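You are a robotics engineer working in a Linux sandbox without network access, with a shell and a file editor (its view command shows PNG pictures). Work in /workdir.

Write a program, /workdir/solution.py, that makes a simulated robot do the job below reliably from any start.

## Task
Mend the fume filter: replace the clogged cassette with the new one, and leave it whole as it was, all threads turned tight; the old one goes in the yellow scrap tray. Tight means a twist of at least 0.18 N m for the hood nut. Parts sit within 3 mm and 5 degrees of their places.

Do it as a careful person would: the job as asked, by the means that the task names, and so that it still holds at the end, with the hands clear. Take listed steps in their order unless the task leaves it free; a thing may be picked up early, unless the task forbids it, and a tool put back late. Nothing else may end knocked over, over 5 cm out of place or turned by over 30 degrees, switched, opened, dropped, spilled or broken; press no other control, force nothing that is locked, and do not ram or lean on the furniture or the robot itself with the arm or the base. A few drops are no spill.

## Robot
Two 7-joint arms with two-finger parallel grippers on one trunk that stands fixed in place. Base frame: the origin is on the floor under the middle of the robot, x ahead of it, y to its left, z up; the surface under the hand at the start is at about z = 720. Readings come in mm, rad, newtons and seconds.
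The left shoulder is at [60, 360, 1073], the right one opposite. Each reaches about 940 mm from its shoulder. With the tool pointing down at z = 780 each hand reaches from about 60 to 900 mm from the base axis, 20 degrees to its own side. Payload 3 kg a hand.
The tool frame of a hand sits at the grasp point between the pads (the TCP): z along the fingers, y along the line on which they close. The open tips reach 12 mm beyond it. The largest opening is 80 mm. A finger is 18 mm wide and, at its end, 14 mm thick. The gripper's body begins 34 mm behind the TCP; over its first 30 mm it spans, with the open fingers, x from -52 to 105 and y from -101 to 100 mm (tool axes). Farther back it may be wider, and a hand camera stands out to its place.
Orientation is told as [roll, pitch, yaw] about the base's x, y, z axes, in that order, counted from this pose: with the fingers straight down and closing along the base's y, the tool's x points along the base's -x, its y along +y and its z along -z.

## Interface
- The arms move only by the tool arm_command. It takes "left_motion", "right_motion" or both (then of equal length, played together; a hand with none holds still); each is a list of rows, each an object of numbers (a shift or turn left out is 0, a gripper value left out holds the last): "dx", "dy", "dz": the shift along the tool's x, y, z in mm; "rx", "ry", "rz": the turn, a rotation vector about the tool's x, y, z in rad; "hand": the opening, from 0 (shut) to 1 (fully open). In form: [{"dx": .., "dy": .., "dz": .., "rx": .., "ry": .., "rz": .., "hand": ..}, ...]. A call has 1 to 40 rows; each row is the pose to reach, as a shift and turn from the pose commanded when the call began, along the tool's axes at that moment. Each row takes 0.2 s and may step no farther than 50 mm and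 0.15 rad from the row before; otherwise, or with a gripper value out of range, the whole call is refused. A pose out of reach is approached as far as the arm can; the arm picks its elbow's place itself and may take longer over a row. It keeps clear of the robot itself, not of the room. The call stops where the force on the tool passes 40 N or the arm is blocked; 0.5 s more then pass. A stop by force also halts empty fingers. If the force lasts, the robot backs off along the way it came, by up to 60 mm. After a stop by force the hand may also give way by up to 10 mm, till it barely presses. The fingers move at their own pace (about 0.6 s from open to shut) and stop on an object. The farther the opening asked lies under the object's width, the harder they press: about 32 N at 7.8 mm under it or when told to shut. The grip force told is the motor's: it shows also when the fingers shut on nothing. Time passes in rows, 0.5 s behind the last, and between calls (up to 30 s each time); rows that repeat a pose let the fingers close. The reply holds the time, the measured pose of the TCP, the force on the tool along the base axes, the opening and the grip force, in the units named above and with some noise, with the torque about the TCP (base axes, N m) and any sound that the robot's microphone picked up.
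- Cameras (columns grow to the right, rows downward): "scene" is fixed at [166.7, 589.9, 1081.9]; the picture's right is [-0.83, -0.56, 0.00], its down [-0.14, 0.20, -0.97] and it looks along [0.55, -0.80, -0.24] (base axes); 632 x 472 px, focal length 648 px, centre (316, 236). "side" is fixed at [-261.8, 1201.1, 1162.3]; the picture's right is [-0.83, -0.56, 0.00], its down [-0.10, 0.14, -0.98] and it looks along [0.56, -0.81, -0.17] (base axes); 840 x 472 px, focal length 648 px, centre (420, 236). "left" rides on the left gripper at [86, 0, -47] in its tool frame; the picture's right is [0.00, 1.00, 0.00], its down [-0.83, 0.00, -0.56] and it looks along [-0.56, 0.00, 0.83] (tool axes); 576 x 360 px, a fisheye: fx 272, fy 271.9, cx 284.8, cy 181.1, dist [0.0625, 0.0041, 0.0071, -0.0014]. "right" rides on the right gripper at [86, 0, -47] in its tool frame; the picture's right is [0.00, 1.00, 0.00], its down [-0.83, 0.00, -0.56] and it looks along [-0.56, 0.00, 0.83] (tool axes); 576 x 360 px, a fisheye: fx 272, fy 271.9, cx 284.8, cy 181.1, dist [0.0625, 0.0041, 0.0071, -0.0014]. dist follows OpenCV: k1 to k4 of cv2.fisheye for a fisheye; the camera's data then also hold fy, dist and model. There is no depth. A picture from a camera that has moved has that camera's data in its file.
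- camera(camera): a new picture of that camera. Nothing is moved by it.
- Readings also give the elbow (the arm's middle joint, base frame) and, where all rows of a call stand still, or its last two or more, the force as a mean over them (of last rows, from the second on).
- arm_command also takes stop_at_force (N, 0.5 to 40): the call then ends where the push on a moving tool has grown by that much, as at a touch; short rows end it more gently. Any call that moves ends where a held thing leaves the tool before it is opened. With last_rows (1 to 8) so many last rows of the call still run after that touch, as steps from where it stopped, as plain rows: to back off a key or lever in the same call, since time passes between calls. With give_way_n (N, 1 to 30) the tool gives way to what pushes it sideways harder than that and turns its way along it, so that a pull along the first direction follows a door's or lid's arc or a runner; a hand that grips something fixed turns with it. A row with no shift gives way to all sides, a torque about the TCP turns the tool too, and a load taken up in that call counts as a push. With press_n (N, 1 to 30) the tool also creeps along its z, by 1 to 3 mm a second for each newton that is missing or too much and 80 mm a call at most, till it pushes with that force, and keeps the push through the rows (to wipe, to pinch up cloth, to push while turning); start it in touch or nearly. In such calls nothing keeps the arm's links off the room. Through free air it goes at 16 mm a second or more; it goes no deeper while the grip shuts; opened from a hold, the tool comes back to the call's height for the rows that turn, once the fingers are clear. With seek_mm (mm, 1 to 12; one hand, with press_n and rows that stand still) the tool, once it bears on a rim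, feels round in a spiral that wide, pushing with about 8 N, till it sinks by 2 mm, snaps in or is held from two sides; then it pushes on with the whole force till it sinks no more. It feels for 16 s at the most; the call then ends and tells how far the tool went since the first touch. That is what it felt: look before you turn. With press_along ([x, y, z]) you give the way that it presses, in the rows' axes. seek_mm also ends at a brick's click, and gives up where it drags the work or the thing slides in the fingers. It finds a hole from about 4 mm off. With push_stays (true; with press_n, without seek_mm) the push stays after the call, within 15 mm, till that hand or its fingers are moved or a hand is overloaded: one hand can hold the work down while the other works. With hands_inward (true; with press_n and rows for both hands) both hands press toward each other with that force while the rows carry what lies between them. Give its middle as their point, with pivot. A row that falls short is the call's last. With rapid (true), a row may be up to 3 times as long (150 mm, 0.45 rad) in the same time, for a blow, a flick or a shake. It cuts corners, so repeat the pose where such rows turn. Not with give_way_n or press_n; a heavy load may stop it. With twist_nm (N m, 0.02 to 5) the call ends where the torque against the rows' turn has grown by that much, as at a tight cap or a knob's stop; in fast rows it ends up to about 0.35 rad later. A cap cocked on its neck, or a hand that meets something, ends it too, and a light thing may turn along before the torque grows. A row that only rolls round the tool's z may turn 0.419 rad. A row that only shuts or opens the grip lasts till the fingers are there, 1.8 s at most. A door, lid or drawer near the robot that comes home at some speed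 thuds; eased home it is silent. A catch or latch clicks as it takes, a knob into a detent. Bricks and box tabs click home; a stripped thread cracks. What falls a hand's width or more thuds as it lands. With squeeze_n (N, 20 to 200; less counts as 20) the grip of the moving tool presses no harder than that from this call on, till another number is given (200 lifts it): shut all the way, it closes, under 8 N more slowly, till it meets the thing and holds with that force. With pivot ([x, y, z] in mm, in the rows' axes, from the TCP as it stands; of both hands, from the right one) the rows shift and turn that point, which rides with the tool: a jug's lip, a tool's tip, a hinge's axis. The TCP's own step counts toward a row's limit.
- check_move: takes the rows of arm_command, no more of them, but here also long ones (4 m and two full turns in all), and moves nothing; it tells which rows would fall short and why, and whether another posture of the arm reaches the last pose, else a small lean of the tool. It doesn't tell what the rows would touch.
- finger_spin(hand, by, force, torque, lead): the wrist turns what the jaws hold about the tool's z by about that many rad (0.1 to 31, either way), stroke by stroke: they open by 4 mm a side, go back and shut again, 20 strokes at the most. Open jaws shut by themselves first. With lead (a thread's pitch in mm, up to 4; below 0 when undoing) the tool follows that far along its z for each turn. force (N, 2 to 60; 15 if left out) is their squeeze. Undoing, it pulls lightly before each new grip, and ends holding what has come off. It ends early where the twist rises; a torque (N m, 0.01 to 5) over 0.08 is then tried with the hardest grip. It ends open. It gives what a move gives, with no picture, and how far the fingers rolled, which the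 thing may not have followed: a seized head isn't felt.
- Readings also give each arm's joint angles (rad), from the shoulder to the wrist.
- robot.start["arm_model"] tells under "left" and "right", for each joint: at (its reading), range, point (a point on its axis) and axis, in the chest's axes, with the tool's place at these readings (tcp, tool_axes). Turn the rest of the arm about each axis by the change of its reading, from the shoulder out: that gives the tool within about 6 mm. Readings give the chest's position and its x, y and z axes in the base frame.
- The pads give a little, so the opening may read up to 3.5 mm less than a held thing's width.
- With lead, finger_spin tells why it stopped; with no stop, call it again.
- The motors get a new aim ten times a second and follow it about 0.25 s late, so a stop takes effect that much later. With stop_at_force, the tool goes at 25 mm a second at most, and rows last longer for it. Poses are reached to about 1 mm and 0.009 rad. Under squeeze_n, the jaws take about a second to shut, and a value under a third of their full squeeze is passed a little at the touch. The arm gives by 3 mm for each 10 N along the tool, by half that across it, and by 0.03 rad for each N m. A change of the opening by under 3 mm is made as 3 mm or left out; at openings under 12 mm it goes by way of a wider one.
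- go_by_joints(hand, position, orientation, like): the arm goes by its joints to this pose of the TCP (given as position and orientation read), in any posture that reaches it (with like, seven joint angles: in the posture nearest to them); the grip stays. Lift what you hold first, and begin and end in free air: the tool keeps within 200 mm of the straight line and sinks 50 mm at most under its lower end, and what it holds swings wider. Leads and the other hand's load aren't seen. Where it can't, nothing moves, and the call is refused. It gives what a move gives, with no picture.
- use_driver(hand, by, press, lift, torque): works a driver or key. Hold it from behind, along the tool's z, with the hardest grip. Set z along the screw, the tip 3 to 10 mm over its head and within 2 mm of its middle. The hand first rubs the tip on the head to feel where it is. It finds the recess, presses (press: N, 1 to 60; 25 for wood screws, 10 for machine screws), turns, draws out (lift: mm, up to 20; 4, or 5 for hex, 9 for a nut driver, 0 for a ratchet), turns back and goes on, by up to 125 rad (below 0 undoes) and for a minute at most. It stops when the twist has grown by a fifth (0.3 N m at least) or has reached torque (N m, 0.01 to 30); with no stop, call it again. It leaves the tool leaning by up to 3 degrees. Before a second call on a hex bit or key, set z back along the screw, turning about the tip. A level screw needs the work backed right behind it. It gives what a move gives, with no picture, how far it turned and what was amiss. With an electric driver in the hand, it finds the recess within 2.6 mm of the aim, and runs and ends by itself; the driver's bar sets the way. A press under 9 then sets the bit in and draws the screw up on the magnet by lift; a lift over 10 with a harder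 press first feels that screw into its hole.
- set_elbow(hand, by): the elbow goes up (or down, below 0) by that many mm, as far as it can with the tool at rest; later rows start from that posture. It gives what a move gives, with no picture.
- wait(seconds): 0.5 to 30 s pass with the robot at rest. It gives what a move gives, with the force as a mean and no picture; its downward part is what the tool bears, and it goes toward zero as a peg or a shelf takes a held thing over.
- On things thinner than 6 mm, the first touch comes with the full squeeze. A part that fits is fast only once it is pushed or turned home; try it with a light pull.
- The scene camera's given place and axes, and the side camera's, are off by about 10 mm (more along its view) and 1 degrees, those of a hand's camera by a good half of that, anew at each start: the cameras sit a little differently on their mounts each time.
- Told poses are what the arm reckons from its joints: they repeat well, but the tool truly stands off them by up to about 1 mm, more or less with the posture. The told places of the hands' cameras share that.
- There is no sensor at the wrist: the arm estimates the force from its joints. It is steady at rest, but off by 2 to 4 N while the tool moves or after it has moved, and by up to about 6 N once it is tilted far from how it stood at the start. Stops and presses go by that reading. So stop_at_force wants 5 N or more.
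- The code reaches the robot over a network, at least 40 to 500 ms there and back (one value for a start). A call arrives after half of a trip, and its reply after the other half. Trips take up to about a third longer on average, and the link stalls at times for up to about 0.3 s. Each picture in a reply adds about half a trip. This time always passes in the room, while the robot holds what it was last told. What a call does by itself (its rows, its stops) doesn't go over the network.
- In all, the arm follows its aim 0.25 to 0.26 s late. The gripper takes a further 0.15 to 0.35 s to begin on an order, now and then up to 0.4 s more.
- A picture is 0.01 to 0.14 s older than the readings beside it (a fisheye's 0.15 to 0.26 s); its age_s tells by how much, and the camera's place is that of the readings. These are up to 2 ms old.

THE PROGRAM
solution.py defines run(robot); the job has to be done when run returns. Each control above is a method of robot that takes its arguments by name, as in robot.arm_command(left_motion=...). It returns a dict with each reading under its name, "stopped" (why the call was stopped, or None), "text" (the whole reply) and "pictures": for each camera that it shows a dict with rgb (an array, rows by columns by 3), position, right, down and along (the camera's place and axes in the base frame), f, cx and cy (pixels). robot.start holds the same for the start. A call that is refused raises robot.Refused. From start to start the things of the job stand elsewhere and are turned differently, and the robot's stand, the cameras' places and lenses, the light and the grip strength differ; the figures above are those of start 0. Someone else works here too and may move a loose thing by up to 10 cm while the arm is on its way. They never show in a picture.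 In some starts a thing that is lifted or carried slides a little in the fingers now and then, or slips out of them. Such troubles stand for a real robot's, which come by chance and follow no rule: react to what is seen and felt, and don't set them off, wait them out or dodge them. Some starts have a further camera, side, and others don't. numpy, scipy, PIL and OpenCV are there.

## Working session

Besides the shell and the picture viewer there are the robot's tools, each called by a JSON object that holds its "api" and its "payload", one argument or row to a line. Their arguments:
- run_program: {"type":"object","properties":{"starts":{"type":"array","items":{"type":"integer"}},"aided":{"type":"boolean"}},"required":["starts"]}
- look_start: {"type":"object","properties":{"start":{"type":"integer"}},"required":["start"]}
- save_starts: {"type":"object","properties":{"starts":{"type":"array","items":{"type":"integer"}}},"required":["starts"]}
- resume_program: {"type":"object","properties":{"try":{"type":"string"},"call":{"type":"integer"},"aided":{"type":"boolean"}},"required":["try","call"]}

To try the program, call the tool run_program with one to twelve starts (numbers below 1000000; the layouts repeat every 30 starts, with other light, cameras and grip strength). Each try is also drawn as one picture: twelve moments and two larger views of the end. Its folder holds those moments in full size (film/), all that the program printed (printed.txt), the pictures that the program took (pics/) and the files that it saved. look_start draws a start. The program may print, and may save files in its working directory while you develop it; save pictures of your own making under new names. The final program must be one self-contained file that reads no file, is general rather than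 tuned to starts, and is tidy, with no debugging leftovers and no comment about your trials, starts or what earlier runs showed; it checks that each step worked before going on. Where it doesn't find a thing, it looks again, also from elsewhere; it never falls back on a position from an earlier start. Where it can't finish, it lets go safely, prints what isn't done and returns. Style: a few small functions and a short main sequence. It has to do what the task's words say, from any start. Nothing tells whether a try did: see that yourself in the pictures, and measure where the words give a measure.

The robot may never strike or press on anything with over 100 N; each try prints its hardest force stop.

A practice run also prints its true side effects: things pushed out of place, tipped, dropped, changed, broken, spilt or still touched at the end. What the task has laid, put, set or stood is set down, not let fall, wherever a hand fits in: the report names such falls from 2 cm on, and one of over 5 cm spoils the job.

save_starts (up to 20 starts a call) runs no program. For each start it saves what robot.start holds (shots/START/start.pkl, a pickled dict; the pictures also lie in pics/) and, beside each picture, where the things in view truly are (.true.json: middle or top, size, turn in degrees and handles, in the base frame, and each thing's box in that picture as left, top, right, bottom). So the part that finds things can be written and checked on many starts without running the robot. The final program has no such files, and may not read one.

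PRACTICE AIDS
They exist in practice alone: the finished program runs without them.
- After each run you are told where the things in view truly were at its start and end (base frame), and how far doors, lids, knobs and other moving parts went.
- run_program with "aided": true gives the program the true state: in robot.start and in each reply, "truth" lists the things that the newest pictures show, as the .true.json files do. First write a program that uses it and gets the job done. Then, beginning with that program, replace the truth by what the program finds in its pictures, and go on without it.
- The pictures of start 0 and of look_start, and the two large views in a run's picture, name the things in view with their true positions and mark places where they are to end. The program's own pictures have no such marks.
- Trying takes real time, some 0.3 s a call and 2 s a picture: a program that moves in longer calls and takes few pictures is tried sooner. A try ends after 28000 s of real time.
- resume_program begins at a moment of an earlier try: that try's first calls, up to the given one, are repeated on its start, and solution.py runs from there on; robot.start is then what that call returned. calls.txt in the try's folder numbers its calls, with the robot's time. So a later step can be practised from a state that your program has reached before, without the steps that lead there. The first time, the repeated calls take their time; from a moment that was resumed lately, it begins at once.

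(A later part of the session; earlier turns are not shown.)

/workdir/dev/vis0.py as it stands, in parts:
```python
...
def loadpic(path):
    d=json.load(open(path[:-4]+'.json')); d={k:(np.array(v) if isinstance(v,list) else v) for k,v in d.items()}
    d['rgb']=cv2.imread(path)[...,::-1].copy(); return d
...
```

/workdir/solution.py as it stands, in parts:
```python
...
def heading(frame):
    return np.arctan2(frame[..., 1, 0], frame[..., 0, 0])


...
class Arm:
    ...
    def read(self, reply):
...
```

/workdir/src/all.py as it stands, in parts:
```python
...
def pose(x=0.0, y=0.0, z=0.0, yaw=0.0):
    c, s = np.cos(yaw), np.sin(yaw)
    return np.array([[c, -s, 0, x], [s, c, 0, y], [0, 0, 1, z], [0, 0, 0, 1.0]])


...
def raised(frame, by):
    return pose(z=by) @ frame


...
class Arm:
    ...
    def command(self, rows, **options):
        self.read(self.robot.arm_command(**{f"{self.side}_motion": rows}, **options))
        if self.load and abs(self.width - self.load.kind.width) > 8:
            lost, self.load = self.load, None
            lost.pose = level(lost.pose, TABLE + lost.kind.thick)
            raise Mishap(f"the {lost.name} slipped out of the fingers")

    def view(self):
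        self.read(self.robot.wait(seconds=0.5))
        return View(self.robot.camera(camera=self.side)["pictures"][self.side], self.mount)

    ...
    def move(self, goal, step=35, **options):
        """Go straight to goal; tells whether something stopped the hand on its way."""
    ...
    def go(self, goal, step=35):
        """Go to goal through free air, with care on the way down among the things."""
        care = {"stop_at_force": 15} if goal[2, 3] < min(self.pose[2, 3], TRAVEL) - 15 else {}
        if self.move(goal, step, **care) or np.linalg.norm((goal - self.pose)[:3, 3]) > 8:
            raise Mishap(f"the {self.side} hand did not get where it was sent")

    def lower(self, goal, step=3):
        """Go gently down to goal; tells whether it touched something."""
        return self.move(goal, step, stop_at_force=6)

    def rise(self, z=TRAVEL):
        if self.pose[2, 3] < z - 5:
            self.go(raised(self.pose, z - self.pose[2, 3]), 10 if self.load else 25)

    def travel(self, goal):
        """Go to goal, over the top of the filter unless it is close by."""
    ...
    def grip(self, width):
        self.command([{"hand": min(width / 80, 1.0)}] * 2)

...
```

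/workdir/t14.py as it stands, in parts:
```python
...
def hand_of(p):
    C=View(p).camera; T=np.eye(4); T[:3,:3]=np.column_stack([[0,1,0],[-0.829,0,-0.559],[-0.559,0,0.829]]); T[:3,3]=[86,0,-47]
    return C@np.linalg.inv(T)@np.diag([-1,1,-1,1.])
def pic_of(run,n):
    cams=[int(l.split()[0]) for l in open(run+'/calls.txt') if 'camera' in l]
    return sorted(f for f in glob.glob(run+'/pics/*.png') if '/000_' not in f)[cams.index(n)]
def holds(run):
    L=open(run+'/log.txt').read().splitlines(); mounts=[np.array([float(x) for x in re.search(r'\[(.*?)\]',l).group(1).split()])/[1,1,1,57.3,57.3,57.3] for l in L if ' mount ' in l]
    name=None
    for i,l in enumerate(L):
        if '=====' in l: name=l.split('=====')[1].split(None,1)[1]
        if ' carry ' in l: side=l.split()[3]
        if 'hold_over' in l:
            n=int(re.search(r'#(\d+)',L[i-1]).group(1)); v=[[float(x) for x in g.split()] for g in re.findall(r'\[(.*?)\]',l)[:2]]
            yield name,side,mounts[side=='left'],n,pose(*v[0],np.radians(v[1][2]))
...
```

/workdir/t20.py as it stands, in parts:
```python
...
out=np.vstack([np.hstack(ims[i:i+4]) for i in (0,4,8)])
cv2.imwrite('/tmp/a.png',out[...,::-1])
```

```bash
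cd /workdir; cat runs/025_start131/printed.txt | cut -c1-150
```

```text
spin 31 1177.6 16.546 7  [775.2, 135.8, 850.7] z845 y-159; z851 y157;
spin 31 1198.2 0.035 2 the twist at the wrist rose to [774.4, 136.2, 856.1] z845 y158; z851 y157;
 gripped 1202.5 z845 y148; z851 y157; [-5.9, 1.6, 4.7] [-0.4, 0.02, -0.32] [775.0, 136.1, 854.2]
 nipped 1205.7 z845 y138; z851 y157; [-1.8, -1.1, 1.2] [0.22, -0.19, 0.03] [774.7, 136.3, 853.8]
 open 1208.8 z845 y132; z851 y157; [-1.1, 0.5, -0.4] [-0.1, -0.16, -0.05] [775.1, 137.4, 854.1]
spin 0.6 1221.2 0.017 2 the twist at the wrist rose to [773.7, 136.8, 858.9] z845 y123; z851 y157;
spin 31 1239.0 1.065 3 the twist at the wrist rose to [775.6, 134.7, 863.4] z845 y119; z851 y157;
 gripped 1244.9 z845 y119; z851 y157; [1.4, 1.0, -1.1] [0.2, -0.05, -0.2] [775.2, 136.2, 854.3]
 nipped 1248.1 z845 y116; z851 y157; [4.2, -0.5, -2.7] [-0.22, -0.08, -0.17] [775.1, 136.2, 854.8]
 open 1251.2 z845 y116; z851 y157; [-0.4, 0.3, -0.7] [0.0, -0.09, -0.09] [774.9, 136.7, 853.8]
spin 0.6 1263.9 0.175 2 the twist at the wrist rose to [774.4, 136.8, 862.4] z845 y116; z851 y157;
spin 31 1278.5 0.035 2 the twist at the wrist rose to [773.7, 136.3, 861.5] z845 y116; z851 y157;
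 gripped 1282.7 z845 y117; z851 y157; [-2.5, -1.7, 5.2] [0.24, 0.01, -0.24] [775.5, 136.4, 855.6]
 nipped 1285.9 z845 y116; z851 y157; [-0.8, -0.4, -1.2] [-0.08, 0.1, -0.22] [775.1, 136.4, 855.4]
 open 1289.7 z845 y117; z851 y157; [-1.2, -0.1, -1.6] [-0.09, -0.15, -0.04] [774.8, 136.3, 855.5]
spin 0.6 1303.5 0.593 2  [773.6, 138.7, 864.0] z845 y117; z851 y157;
spin 31 1381.3 19.548 7  [774.9, 4.1, 851.1] z845 y121; z848 y109;
spin 31 1452.4 15.83 7 the twist at the wrist rose to [774.9, 3.9, 851.6] z845 y121; z845 y-71;
 gripped 1460.2 z845 y121; z845 y-71; [-2.9, 1.3, 1.6] [0.14, -0.11, -0.03] [775.5, 4.2, 853.6]
 nipped 1463.4 z845 y121; z845 y-84; [-1.1, -1.0, -1.0] [0.43, -0.1, -0.02] [775.2, 4.2, 853.7]
 open 1466.6 z845 y121; z845 y-85; [-0.5, -0.8, -1.4] [0.13, 0.08, -0.07] [775.2, 4.1, 854.7]
spin 0.6 1478.8 0.017 2 the twist at the wrist rose to [775.2, 4.0, 854.7] z845 y121; z845 y-88;
spin 31 1499.9 0.0 2 the twist at the wrist rose to [775.7, 136.0, 853.6] z845 y121; z845 y-88;
 gripped 1504.0 z845 y121; z845 y-88; [0.7, -2.7, -1.4] [0.11, -0.02, -0.07] [774.6, 136.2, 853.3]
 nipped 1507.2 z845 y121; z845 y-88; [-0.6, -3.8, -0.9] [0.18, -0.18, -0.07] [775.4, 136.0, 853.8]
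 open 1510.3 z845 y121; z845 y-88; [0.4, -0.4, -0.8] [-0.02, -0.09, -0.05] [775.9, 136.8, 854.6]
spin 0.6 1522.6 0.035 2 the twist at the wrist rose to [775.7, 135.7, 854.7] z845 y121; z845 y-88;
spin 31 1536.5 0.035 2 the twist at the wrist rose to [774.9, 136.1, 854.0] z845 y121; z845 y-88;
 gripped 1540.6 z845 y121; z845 y-88; [-1.9, 1.0, -0.1] [-0.26, -0.17, -0.04] [774.9, 136.1, 853.9]
 nipped 1543.7 z845 y121; z845 y-88; [1.1, -1.3, -0.4] [-0.01, -0.11, -0.22] [775.4, 135.7, 853.8]
 open 1546.7 z845 y121; z845 y-88; [0.2, -0.3, -1.2] [-0.07, -0.01, -0.03] [775.5, 136.0, 853.9]
spin 0.6 1559.2 0.017 2 the twist at the wrist rose to [775.2, 135.9, 853.7] z845 y121; z845 y-88;
end 1566.0 z845 y121; z845 y-88; [-0.4, -0.7, -2.5] [0.05, -0.07, -0.09] [775.1, 136.3, 900.1]
end 1571.7 z845 y121; z845 y-88; [-0.5, -0.7, -2.3] [0.07, -0.06, -0.1] [775.1, 136.3, 900.1]
```

```bash
cd /workdir; cp dev/final_v3.py solution.py; cat > t21.py <<'EOF'
exec(open('t14.py').read().split("def holds")[0])
run=sys.argv[1]; sel=[int(a) for a in sys.argv[2:]]
cams=[int(l.split()[0]) for l in open(run+'/calls.txt') if 'camera' in l]
fs=sorted(f for f in glob.glob(run+'/pics/*.png') if '/000_' not in f)
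ims=[]
for c,f in list(zip(cams,fs)):
    p=loadpic(f); H=hand_of(p)
    if not sel: print(c,os.path.basename(f),np.round(H[:3,3],1),np.round(np.degrees(heading(H))))
    if c in sel:
        im=cv2.resize(p['rgb'][:,60:516],None,fx=1.6,fy=1.6,interpolation=cv2.INTER_CUBIC); cv2.putText(im,str(c),(5,20),0,0.7,(255,255,0),2); ims.append(im)
if sel:
    while len(ims)%2: ims.append(ims[0]*0)
    cv2.imwrite('/tmp/a.png',np.vstack([np.hstack(ims[i:i+2]) for i in range(0,len(ims),2)])[...,::-1])
EOF
python3 t21.py runs/021_start135 | sed -n 15,50p
```

```text
44 054_left.png [ 554.3   10.3 1035. ] -0.0
48 059_left.png [676.9  84.1 901.6] -60.0
66 082_left.png [650.6 277.6 770.2] -90.0
72 089_left.png [650.4 276.5 790.7] -90.0
78 096_right.png [677.1 -45.5 906.4] 60.0
95 116_right.png [ 571.4 -178.   776.1] 150.0
101 122_right.png [ 571.6 -179.5  791.2] 150.0
107 129_left.png [674.3  17.4 902.1] -90.0
116 138_left.png [533.3  97.5 777.3] -60.0
122 145_left.png [533.   97.6 791.6] -60.0
129 152_right.png [675.5  17.2 885.2] 90.0
138 162_right.png [501.2 -72.9 780. ] 90.0
144 168_right.png [500.6 -72.4 794.4] 90.0
148 172_right.png [ 646.9 -228.1  921. ] 0.0
153 177_right.png [676.3  16.8 864.6] 90.0
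162 187_right.png [ 643.7 -233.4  783.7] 61.0
168 193_right.png [ 642.5 -232.9  805.6] 61.0
170 195_right.png [ 642.5 -232.9  805.6] 61.0
177 203_left.png [579.3 232.3 788.7] -15.0
186 212_left.png [676.   21.3 877.3] -90.0
193 219_left.png [675.6  20.9 869.2] -90.0
200 227_right.png [499.9 -70.9 794.6] 90.0
204 231_right.png [499.4 -70.9 899.8] 90.0
210 237_left.png [571.4 -51.1 789.1] -88.0
219 247_left.png [572.7 -52.5 893.7] -87.0
223 251_left.png [571.3 -51.1 788.9] -87.0
232 260_left.png [572.8 -52.6 893.9] -87.0
236 264_left.png [570.2 -50.7 788.7] -87.0
245 274_left.png [573.8 -52.5 893.6] -87.0
249 278_left.png [570.7 -51.7 789.2] -87.0
258 287_left.png [572.3 -52.  893.2] -87.0
262 291_left.png [571.3 -51.5 789. ] -87.0
271 300_left.png [572.6 -52.7 893.5] -87.0
275 305_left.png [570.9 -51.1 788.6] -87.0
284 314_left.png [571.1 -51.5 894.1] -88.0
288 318_left.png [571.6 -50.4 788.8] -88.0
```

```bash
cd /workdir; python3 t21.py runs/021_start135 144 200 210 177
```

```text
(no output)
```

View /tmp/a.png

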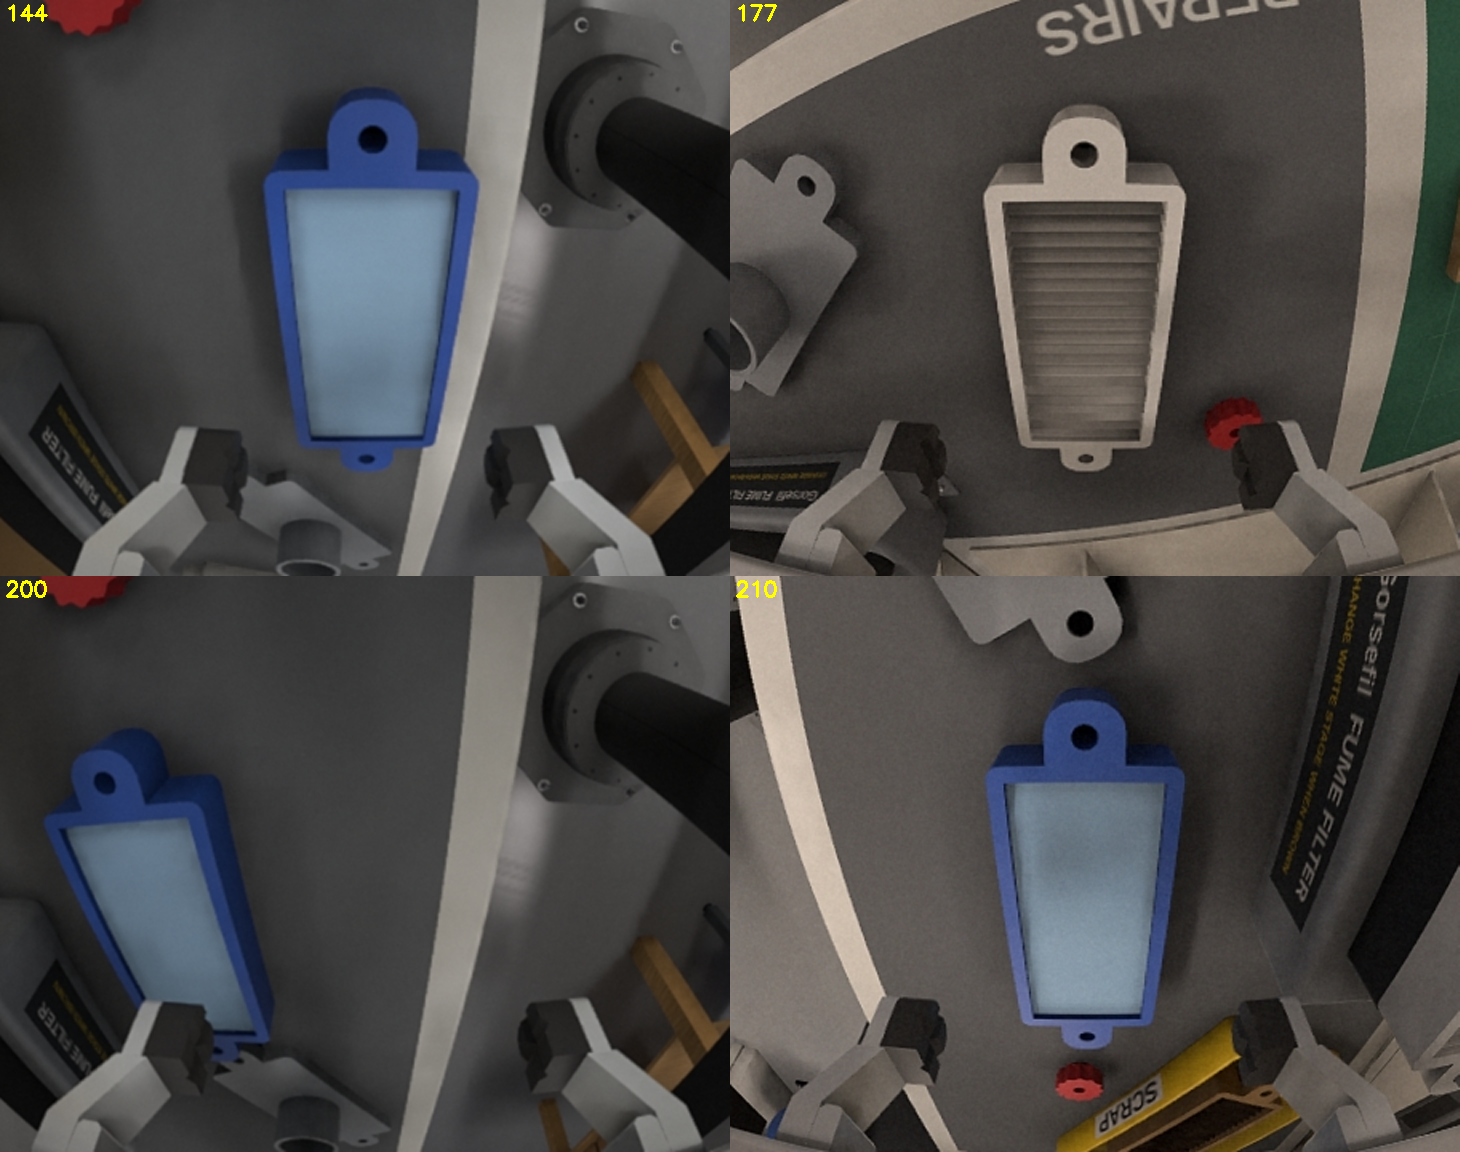

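```bash
cd /workdir; python3 t21.py runs/021_start134 | sed -n 18,60p | tr '\n' ';'; echo; awk '$1>=205 && $1<=262' runs/021_start134/calls.txt | sed 's/arm_command/ac/' | tr '\n' ';'
```

```text
72 089_left.png [660.5 320.7 791.4] -90.0;77 095_left.png [675.1 104.5 907.9] -60.0;94 115_left.png [571.2 191.8 775. ] 0.0;100 121_left.png [570.1 192.  789.8] 0.0;105 127_left.png [675.5 170.5 908.4] -90.0;114 136_left.png [530.4  61.5 782.8] -120.0;120 143_left.png [530.2  60.7 797.7] -120.0;126 149_left.png [675.8 174.8 884.3] -90.0;135 158_left.png [571.5 345.1 779.4] -90.0;141 165_left.png [570.5 344.8 794.3] -90.0;146 170_right.png [631.5 -67.  919.7] 0.0;152 176_left.png [675.4 174.4 864.9] -90.0;161 186_left.png [629.2 -63.7 783.3] -65.0;167 192_left.png [627.9 -63.7 805.5] -65.0;169 194_left.png [627.9 -63.7 805.5] -65.0;175 201_left.png [657.5 461.8 793.4] -79.0;184 210_left.png [676.4 174.4 884. ] -90.0;191 218_left.png [675.3 175.5 874. ] -90.0;197 224_left.png [570.3 345.9 793.7] -90.0;206 233_left.png [675.9 174.9 883.8] -90.0;212 240_left.png [675.9 174.6 893.9] -90.0;218 246_left.png [531.2  61.3 798.9] -120.0;227 255_left.png [674.7 170.  887.1] -90.0;233 262_left.png [594.4 368.3 794.6] 61.0;239 268_left.png [594.6 368.2 799.8] 61.0;243 272_left.png [ 546.5  392.4 1069.9] 0.0;248 277_left.png [533.   63.5 798.7] 60.0;257 287_left.png [675.7 170.9 887. ] -90.0;263 293_left.png [675.  171.2 917.5] -90.0;268 298_left.png [570.7 192.7 790.3] -0.0;277 308_left.png [675.8 105.5 878.9] -60.0;289 320_left.png [660.8 322.1 790.2] -90.0;298 329_left.png [675.7 236.6 879.9] -60.0;323 357_left.png [676.2 236.6 918.7] -3.0;339 375_left.png [675.3 105.3 919.3] -101.0;352 388_left.png [675.  237.4 919.5] -93.0;
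205 806.1 s wait;206 806.5 s camera;207 808.3 s ac;208 814.1 s ac;209 815.6 s ac;210 817.5 s ac;211 818.9 s wait;212 819.2 s camera;213 821.0 s ac;214 823.1 s ac;215 828.0 s ac;216 829.3 s ac;217 830.7 s wait;218 831.0 s camera;219 833.2 s ac;220 834.5 s ac;221 837.1 s ac;222 838.6 s ac;223 842.6 s ac;224 845.1 s ac;225 846.2 s ac;226 847.5 s wait;227 847.9 s camera;228 849.6 s ac;229 851.0 s ac;230 856.4 s ac;231 861.5 s ac;232 862.9 s wait;233 863.2 s camera;234 865.1 s ac;235 868.6 s ac;236 870.3 s ac;237 872.0 s ac;238 873.3 s wait;239 873.7 s camera;240 876.2 s ac;241 878.9 s ac;242 880.2 s wait;243 880.6 s camera;244 886.6 s ac;245 891.6 s ac;246 893.2 s ac;247 894.5 s wait;248 894.9 s camera;249 897.0 s ac;250 898.3 s ac;251 901.0 s ac;252 903.3 s ac;253 907.4 s ac;254 912.8 s ac;255 913.9 s ac;256 915.3 s wait;257 915.6 s camera;258 917.3 s ac;259 921.1 s ac;260 922.8 s ac;261 924.6 s ac;262 925.9 s wait;
```

```bash
cd /workdir; python3 t21.py runs/021_start134 218 227 233 239 243 248; python3 -c "
import cv2; a=cv2.imread('/tmp/a.png'); cv2.imwrite('/tmp/a.png',cv2.resize(a,None,fx=.75,fy=.75,interpolation=cv2.INTER_AREA))"
```

```text
(no output)
```

View /tmp/a.png

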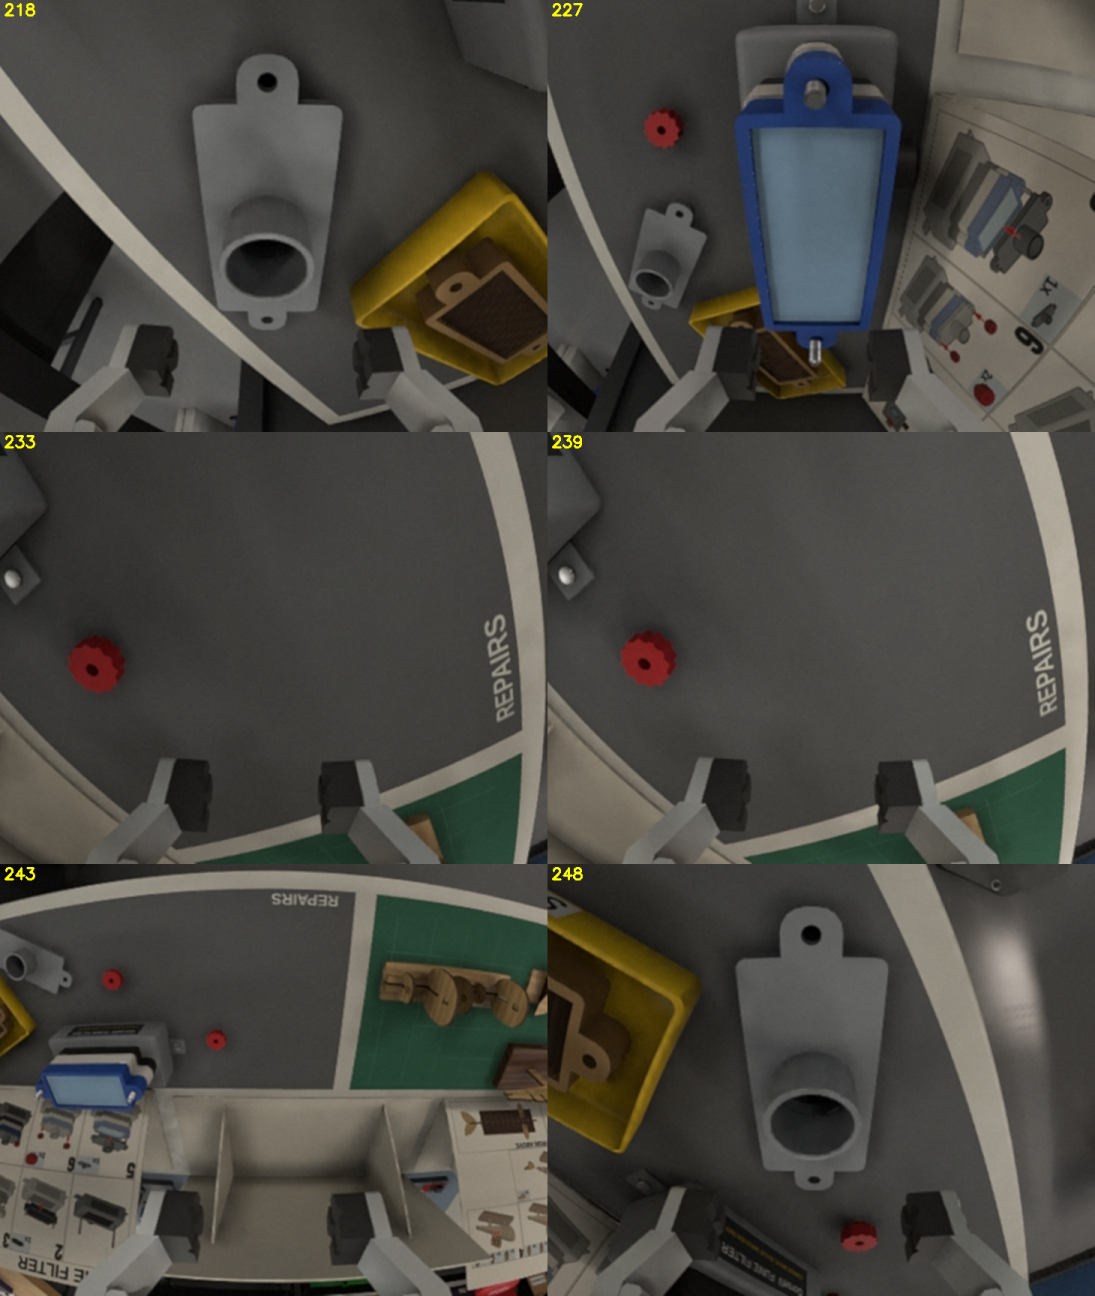

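```bash
cd /workdir; cat > dev/exp_134.py <<'EOF'

def run(robot):
    arm = Arm(robot, "left")
    def show(tag):
        r = arm.read(robot.wait(seconds=0.5)); print(tag, r["left_position"], r["left_wrist_force"], r["left_grip_width"], r["left_grasp_force"])
    r = robot.start; print("start", r["stopped"], r["left_position"], r["left_wrist_force"], r["left_grip_width"], r["left_grasp_force"])
    show("then")
    hand = arm.pose
    for dz in (0, 0, 2, -1):
        arm.grip(59); arm.go(raised(hand, dz + 10)); arm.lower(raised(hand, dz), 5); show("down %d" % dz)
        r = arm.read(robot.arm_command(left_motion=[{"hand": 0}] * 2)); print("  shut", r["stopped"], r["left_position"], r["left_wrist_force"], r["left_grip_width"], r["left_grasp_force"])
    arm.grip(59); arm.rise()
    spot = pose(540, 300, 750, -np.pi / 2)
    arm.travel(spot)
    for w in (80, 59, 35, 25, 12, 0):
        arm.grip(w); arm.go(spot); arm.lower(raised(spot, -30), 1); show("touch w %d" % w); arm.go(spot)
EOF
cat src/all.py dev/exp_134.py > solution.py
```

```text
(no output)
```

{"api": "resume_program", "payload": {
  "try": "021_start134",
  "call": 222,
  "aided": true
}}

```text
start 134: the program ran to its end; ended at 945 s after 55 calls; force stops 1, the hardest at 40 N; side effects: none; picture: runs/026_start134/film.png
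truly, at the start (base frame, mm): carbon cassette middle [675.0, 170.0, 780.0], turned -90.0 degrees; new cassette middle [658.0, 455.0, 730.0], turned 101.0 degrees; fleece cassette middle [675.0, 170.0, 820.0], turned -90.0 degrees; inlet hood middle [675.0, 170.0, 847.0], turned -90.0 degrees; hood nut middle [675.0, 236.0, 845.0], turned -90.0 degrees; hood nut middle [675.0, 104.0, 845.0], turned -90.0 degrees; clogged cassette middle [675.0, 170.0, 800.0], turned -90.0 degrees; yellow scrap tray top [630.0, -68.0, 724.0], turned -65.0 degrees; whale rib middle [574.0, 558.0, 750.0], turned -90.0 degrees; whale rib middle [575.0, 594.0, 770.0], turned -90.0 degrees; leaflet middle [844.0, 0.0, 853.0], turned -91.0 degrees; whale rib middle [575.0, 630.0, 757.0], turned -90.0 degrees; yellow scrap tray middle [630.0, -68.0, 732.0], turned -65.0 degrees; leaflet middle [861.0, 450.0, 853.0], turned 90.0 degrees; rib comb middle [575.0, 630.0, 729.0], turned -90.0 degrees; whale rib middle [575.0, 666.0, 743.0], turned -90.0 degrees
truly, at the end (base frame, mm): carbon cassette middle [675.0, 170.0, 780.0], turned -90.0 degrees; new cassette middle [675.0, 171.0, 800.0], turned 90.0 degrees; fleece cassette middle [676.0, 169.0, 820.0], turned -90.0 degrees; inlet hood middle [530.0, 60.0, 737.0], turned -120.0 degrees; hood nut middle [661.0, 321.0, 727.0], turned 60.0 degrees; hood nut middle [570.0, 191.0, 727.0], turned -30.0 degrees; clogged cassette middle [629.0, -68.0, 734.0], turned -65.0 degrees; yellow scrap tray top [629.0, -69.0, 724.0], turned -65.0 degrees; whale rib middle [574.0, 558.0, 750.0], turned -90.0 degrees; whale rib middle [575.0, 594.0, 770.0], turned -90.0 degrees; vacuum former sheet frame middle [605.0, -530.0, 1023.0], slid to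 190.0 (shut 0.0, open 190.0); whale rib middle [575.0, 630.0, 757.0], turned -90.0 degrees; rib comb middle [575.0, 630.0, 729.0], turned -90.0 degrees; leaflet middle [861.0, 450.0, 853.0], turned 90.0 degrees; whale rib middle [575.0, 666.0, 743.0], turned -90.0 degrees; yellow scrap tray middle [629.0, -69.0, 732.0], turned -65.0 degrees
truly, parts that move: vacuum former sheet frame slides from 0 (shut) to 190 (open) mm: 190 at the start, 190 to 190 on the way, 190 at the end
start stopped in row 1 (left hand): the force on the tool passed its limit at 40 N (the readings are from after the stop); the commanded pose is now the measured one [531.1, 61.5, 743.3] [-0.4, 0.6, 0.4] 35.0 37.0
then [531.0, 61.5, 743.3] [-0.6, 0.6, 0.4] 35.0 0.1
down 0 [531.1, 61.9, 743.9] [-0.9, 1.4, -0.5] 59.0 0.0
  shut None [531.1, 61.9, 743.8] [-0.1, 1.6, 0.2] 35.0 37.1
down 0 [530.5, 61.6, 743.6] [-0.4, 0.7, -0.1] 59.0 0.1
  shut None [530.6, 61.6, 743.6] [-0.3, 0.6, -0.1] 35.0 37.2
down 2 [531.5, 61.6, 746.0] [-0.5, -0.9, -0.1] 59.0 0.1
  shut None [531.3, 61.6, 746.0] [-1.5, 1.0, -0.7] 35.0 37.1
down -1 [531.2, 61.3, 741.9] [-1.4, 1.0, -0.1] 59.0 0.1
  shut None [531.3, 61.4, 741.8] [-1.5, 1.1, -0.1] 35.0 36.7
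touch w 80 [540.2, 300.1, 732.4] [-0.4, 2.5, -1.1] 79.9 0.0
touch w 59 [540.3, 300.0, 732.5] [-1.5, 1.7, 0.9] 59.0 0.1
touch w 35 [540.5, 300.1, 732.4] [-0.6, 0.6, -0.2] 35.0 0.1
touch w 25 [540.4, 300.5, 732.7] [-1.0, -0.4, 0.2] 25.0 0.0
touch w 12 [540.1, 299.9, 732.4] [-0.4, 0.4, -1.0] 12.0 0.0
touch w 0 [539.6, 299.8, 732.4] [-2.0, -1.5, 0.8] 0.0 28.7
```

```bash
cd /workdir; cat > dev/exp_135.py <<'EOF'

def run(robot):
    arm = Arm(robot, "left")
    def true(name):
        arm.view(); r = robot.wait(seconds=0.5)
        t = [t for t in r["truth"] if t["name"] == name]
        t = min(t, key=lambda t: np.hypot(*(np.array(t["centre"][:2]) - arm.pose[:2, 3])))
        return pose(*t["centre"][:2], t["foot_top_z"][1], np.radians(t["yaw"])), t
    def drag(name, at, opening, press, shift, yaw):
        p, t = true(name)
        hand = pose(*(p[:2, 3] + at), p[2, 3] + 12, yaw)
        arm.travel(raised(hand, 50)); arm.grip(opening); arm.lower(raised(hand, -10), 5); z = arm.pose[2, 3]
        arm.move(pose(*shift) @ arm.pose, 5, press_n=press)
        r = robot.wait(seconds=0.5); end = arm.pose
        arm.go(raised(arm.pose, 55), 15)
        q, t = true(name)
        print(name, at, "open", opening, "press", press, "touch z", z - 12, "end", np.round((end - hand)[:3, 3]), arm.stopped, r["left_wrist_force"], "asked", shift, "went", (q - p)[:2, 3], "turned", np.round(np.degrees(heading(q) - heading(p))), "tilt", t["tilt"])
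    drag("fleece cassette", (0, 0), 12, 5, (-50, 0), 0.0)
    drag("fleece cassette", (-25.5, 0), 50, 5, (30, 0), 0.0)
    drag("fleece cassette", (0, 0), 50, 3, (-30, -10), 0.0)
    arm.travel(pose(531, 99, 900))
    drag("inlet hood", (0, 0), 12, 5, (0, 40), 0.0)
    arm.travel(pose(650, 281, 900))
    drag("hood nut", (0, 0), 12, 5, (-40, 0), 0.0)
    drag("hood nut", (0, 0), 0, 5, (0, 40), 0.0)
    arm.rise()
EOF
cat src/all.py dev/exp_135.py > solution.py
```

```text
(no output)
```

{"api": "resume_program", "payload": {
  "try": "021_start135",
  "call": 210,
  "aided": true
}}

```text
start 135: the program ran to its end; ended at 888 s after 83 calls; force stops 0; side effects: none; picture: runs/027_start135/film.png
truly, at the start (base frame, mm): carbon cassette middle [675.0, 20.0, 780.0], turned -90.0 degrees; new cassette middle [578.0, 231.0, 730.0], turned 165.0 degrees; fleece cassette middle [675.0, 20.0, 820.0], turned -90.0 degrees; inlet hood middle [675.0, 20.0, 847.0], turned -90.0 degrees; hood nut middle [675.0, 86.0, 845.0], turned -90.0 degrees; hood nut middle [675.0, -46.0, 845.0], turned -90.0 degrees; clogged cassette middle [675.0, 20.0, 800.0], turned -90.0 degrees; yellow scrap tray top [644.0, -232.0, 724.0], turned -119.0 degrees; yellow scrap tray middle [644.0, -232.0, 732.0], turned -119.0 degrees; whale rib middle [575.0, 444.0, 770.0], turned -90.0 degrees; whale rib middle [574.0, 408.0, 750.0], turned -90.0 degrees; leaflet middle [861.0, 300.0, 853.0], turned 90.0 degrees; whale rib middle [575.0, 480.0, 757.0], turned -90.0 degrees; leaflet middle [859.0, -140.0, 853.0], turned -89.0 degrees; vacuum former sheet frame middle [605.0, -680.0, 1023.0], slid to 190.0 (shut 0.0, open 190.0); rib comb middle [575.0, 480.0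, 729.0], turned -90.0 degrees
truly, at the end (base frame, mm): carbon cassette middle [675.0, 20.0, 780.0], turned -90.0 degrees; new cassette middle [675.0, 20.0, 800.0], turned 90.0 degrees; fleece cassette middle [521.0, -63.0, 730.0], turned -87.0 degrees; inlet hood middle [532.0, 129.0, 737.0], turned -60.0 degrees; hood nut middle [612.0, 319.0, 727.0], turned -120.0 degrees; hood nut middle [571.0, -180.0, 727.0], turned 0.0 degrees; clogged cassette middle [643.0, -230.0, 734.0], turned -119.0 degrees; yellow scrap tray top [644.0, -232.0, 724.0], turned -119.0 degrees; whale rib middle [574.0, 408.0, 750.0], turned -90.0 degrees; whale rib middle [575.0, 444.0, 770.0], turned -90.0 degrees; whale rib middle [575.0, 480.0, 757.0], turned -90.0 degrees; rib comb middle [575.0, 480.0, 729.0], turned -90.0 degrees; whale rib middle [575.0, 516.0, 743.0], turned -90.0 degrees; whale rib middle [575.0, 552.0, 766.0], turned -90.0 degrees; leaflet middle [861.0, 300.0, 853.0], turned 90.0 degrees; whale tail middle [560.0, 656.0, 738.0], turned -90.0 degrees
truly, parts that move: vacuum former sheet frame slides from 0 (shut) to 190 (open) mm: 190 at the start, 190 to 190 on the way, 190 at the end
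fleece cassette (0, 0) open 12 press 5 touch z 740.5 end [-50.   0.   0.]  [1.0, -1.6, 4.6] asked (-50, 0) went [-49.   0.] turned -3.0 tilt 0
fleece cassette (-25.5, 0) open 50 press 5 touch z 740.6 end [30. -0.  1.]  [-0.6, 0.1, 4.6] asked (30, 0) went [29.  0.] turned 3.0 tilt 0
fleece cassette (0, 0) open 50 press 3 touch z 740.5 end [-30. -10.   0.]  [0.9, -1.8, 4.2] asked (-30, -10) went [-29. -10.] turned 0.0 tilt 0
inlet hood (0, 0) open 12 press 5 touch z 754.5 end [ 0. 40.  0.]  [-0.4, -2.7, 5.5] asked (0, 40) went [ 1. 30.] turned 0.0 tilt 0
hood nut (0, 0) open 12 press 5 touch z 735.7 end [-38.  -0.   1.]  [2.1, -1.4, 5.4] asked (-40, 0) went [-38.   0.] turned 0.0 tilt 0
hood nut (0, 0) open 0 press 5 touch z 735.4 end [ 0. 40.  1.]  [-0.1, -2.4, 4.6] asked (0, 40) went [ 0. 38.] turned 0.0 tilt 0
```

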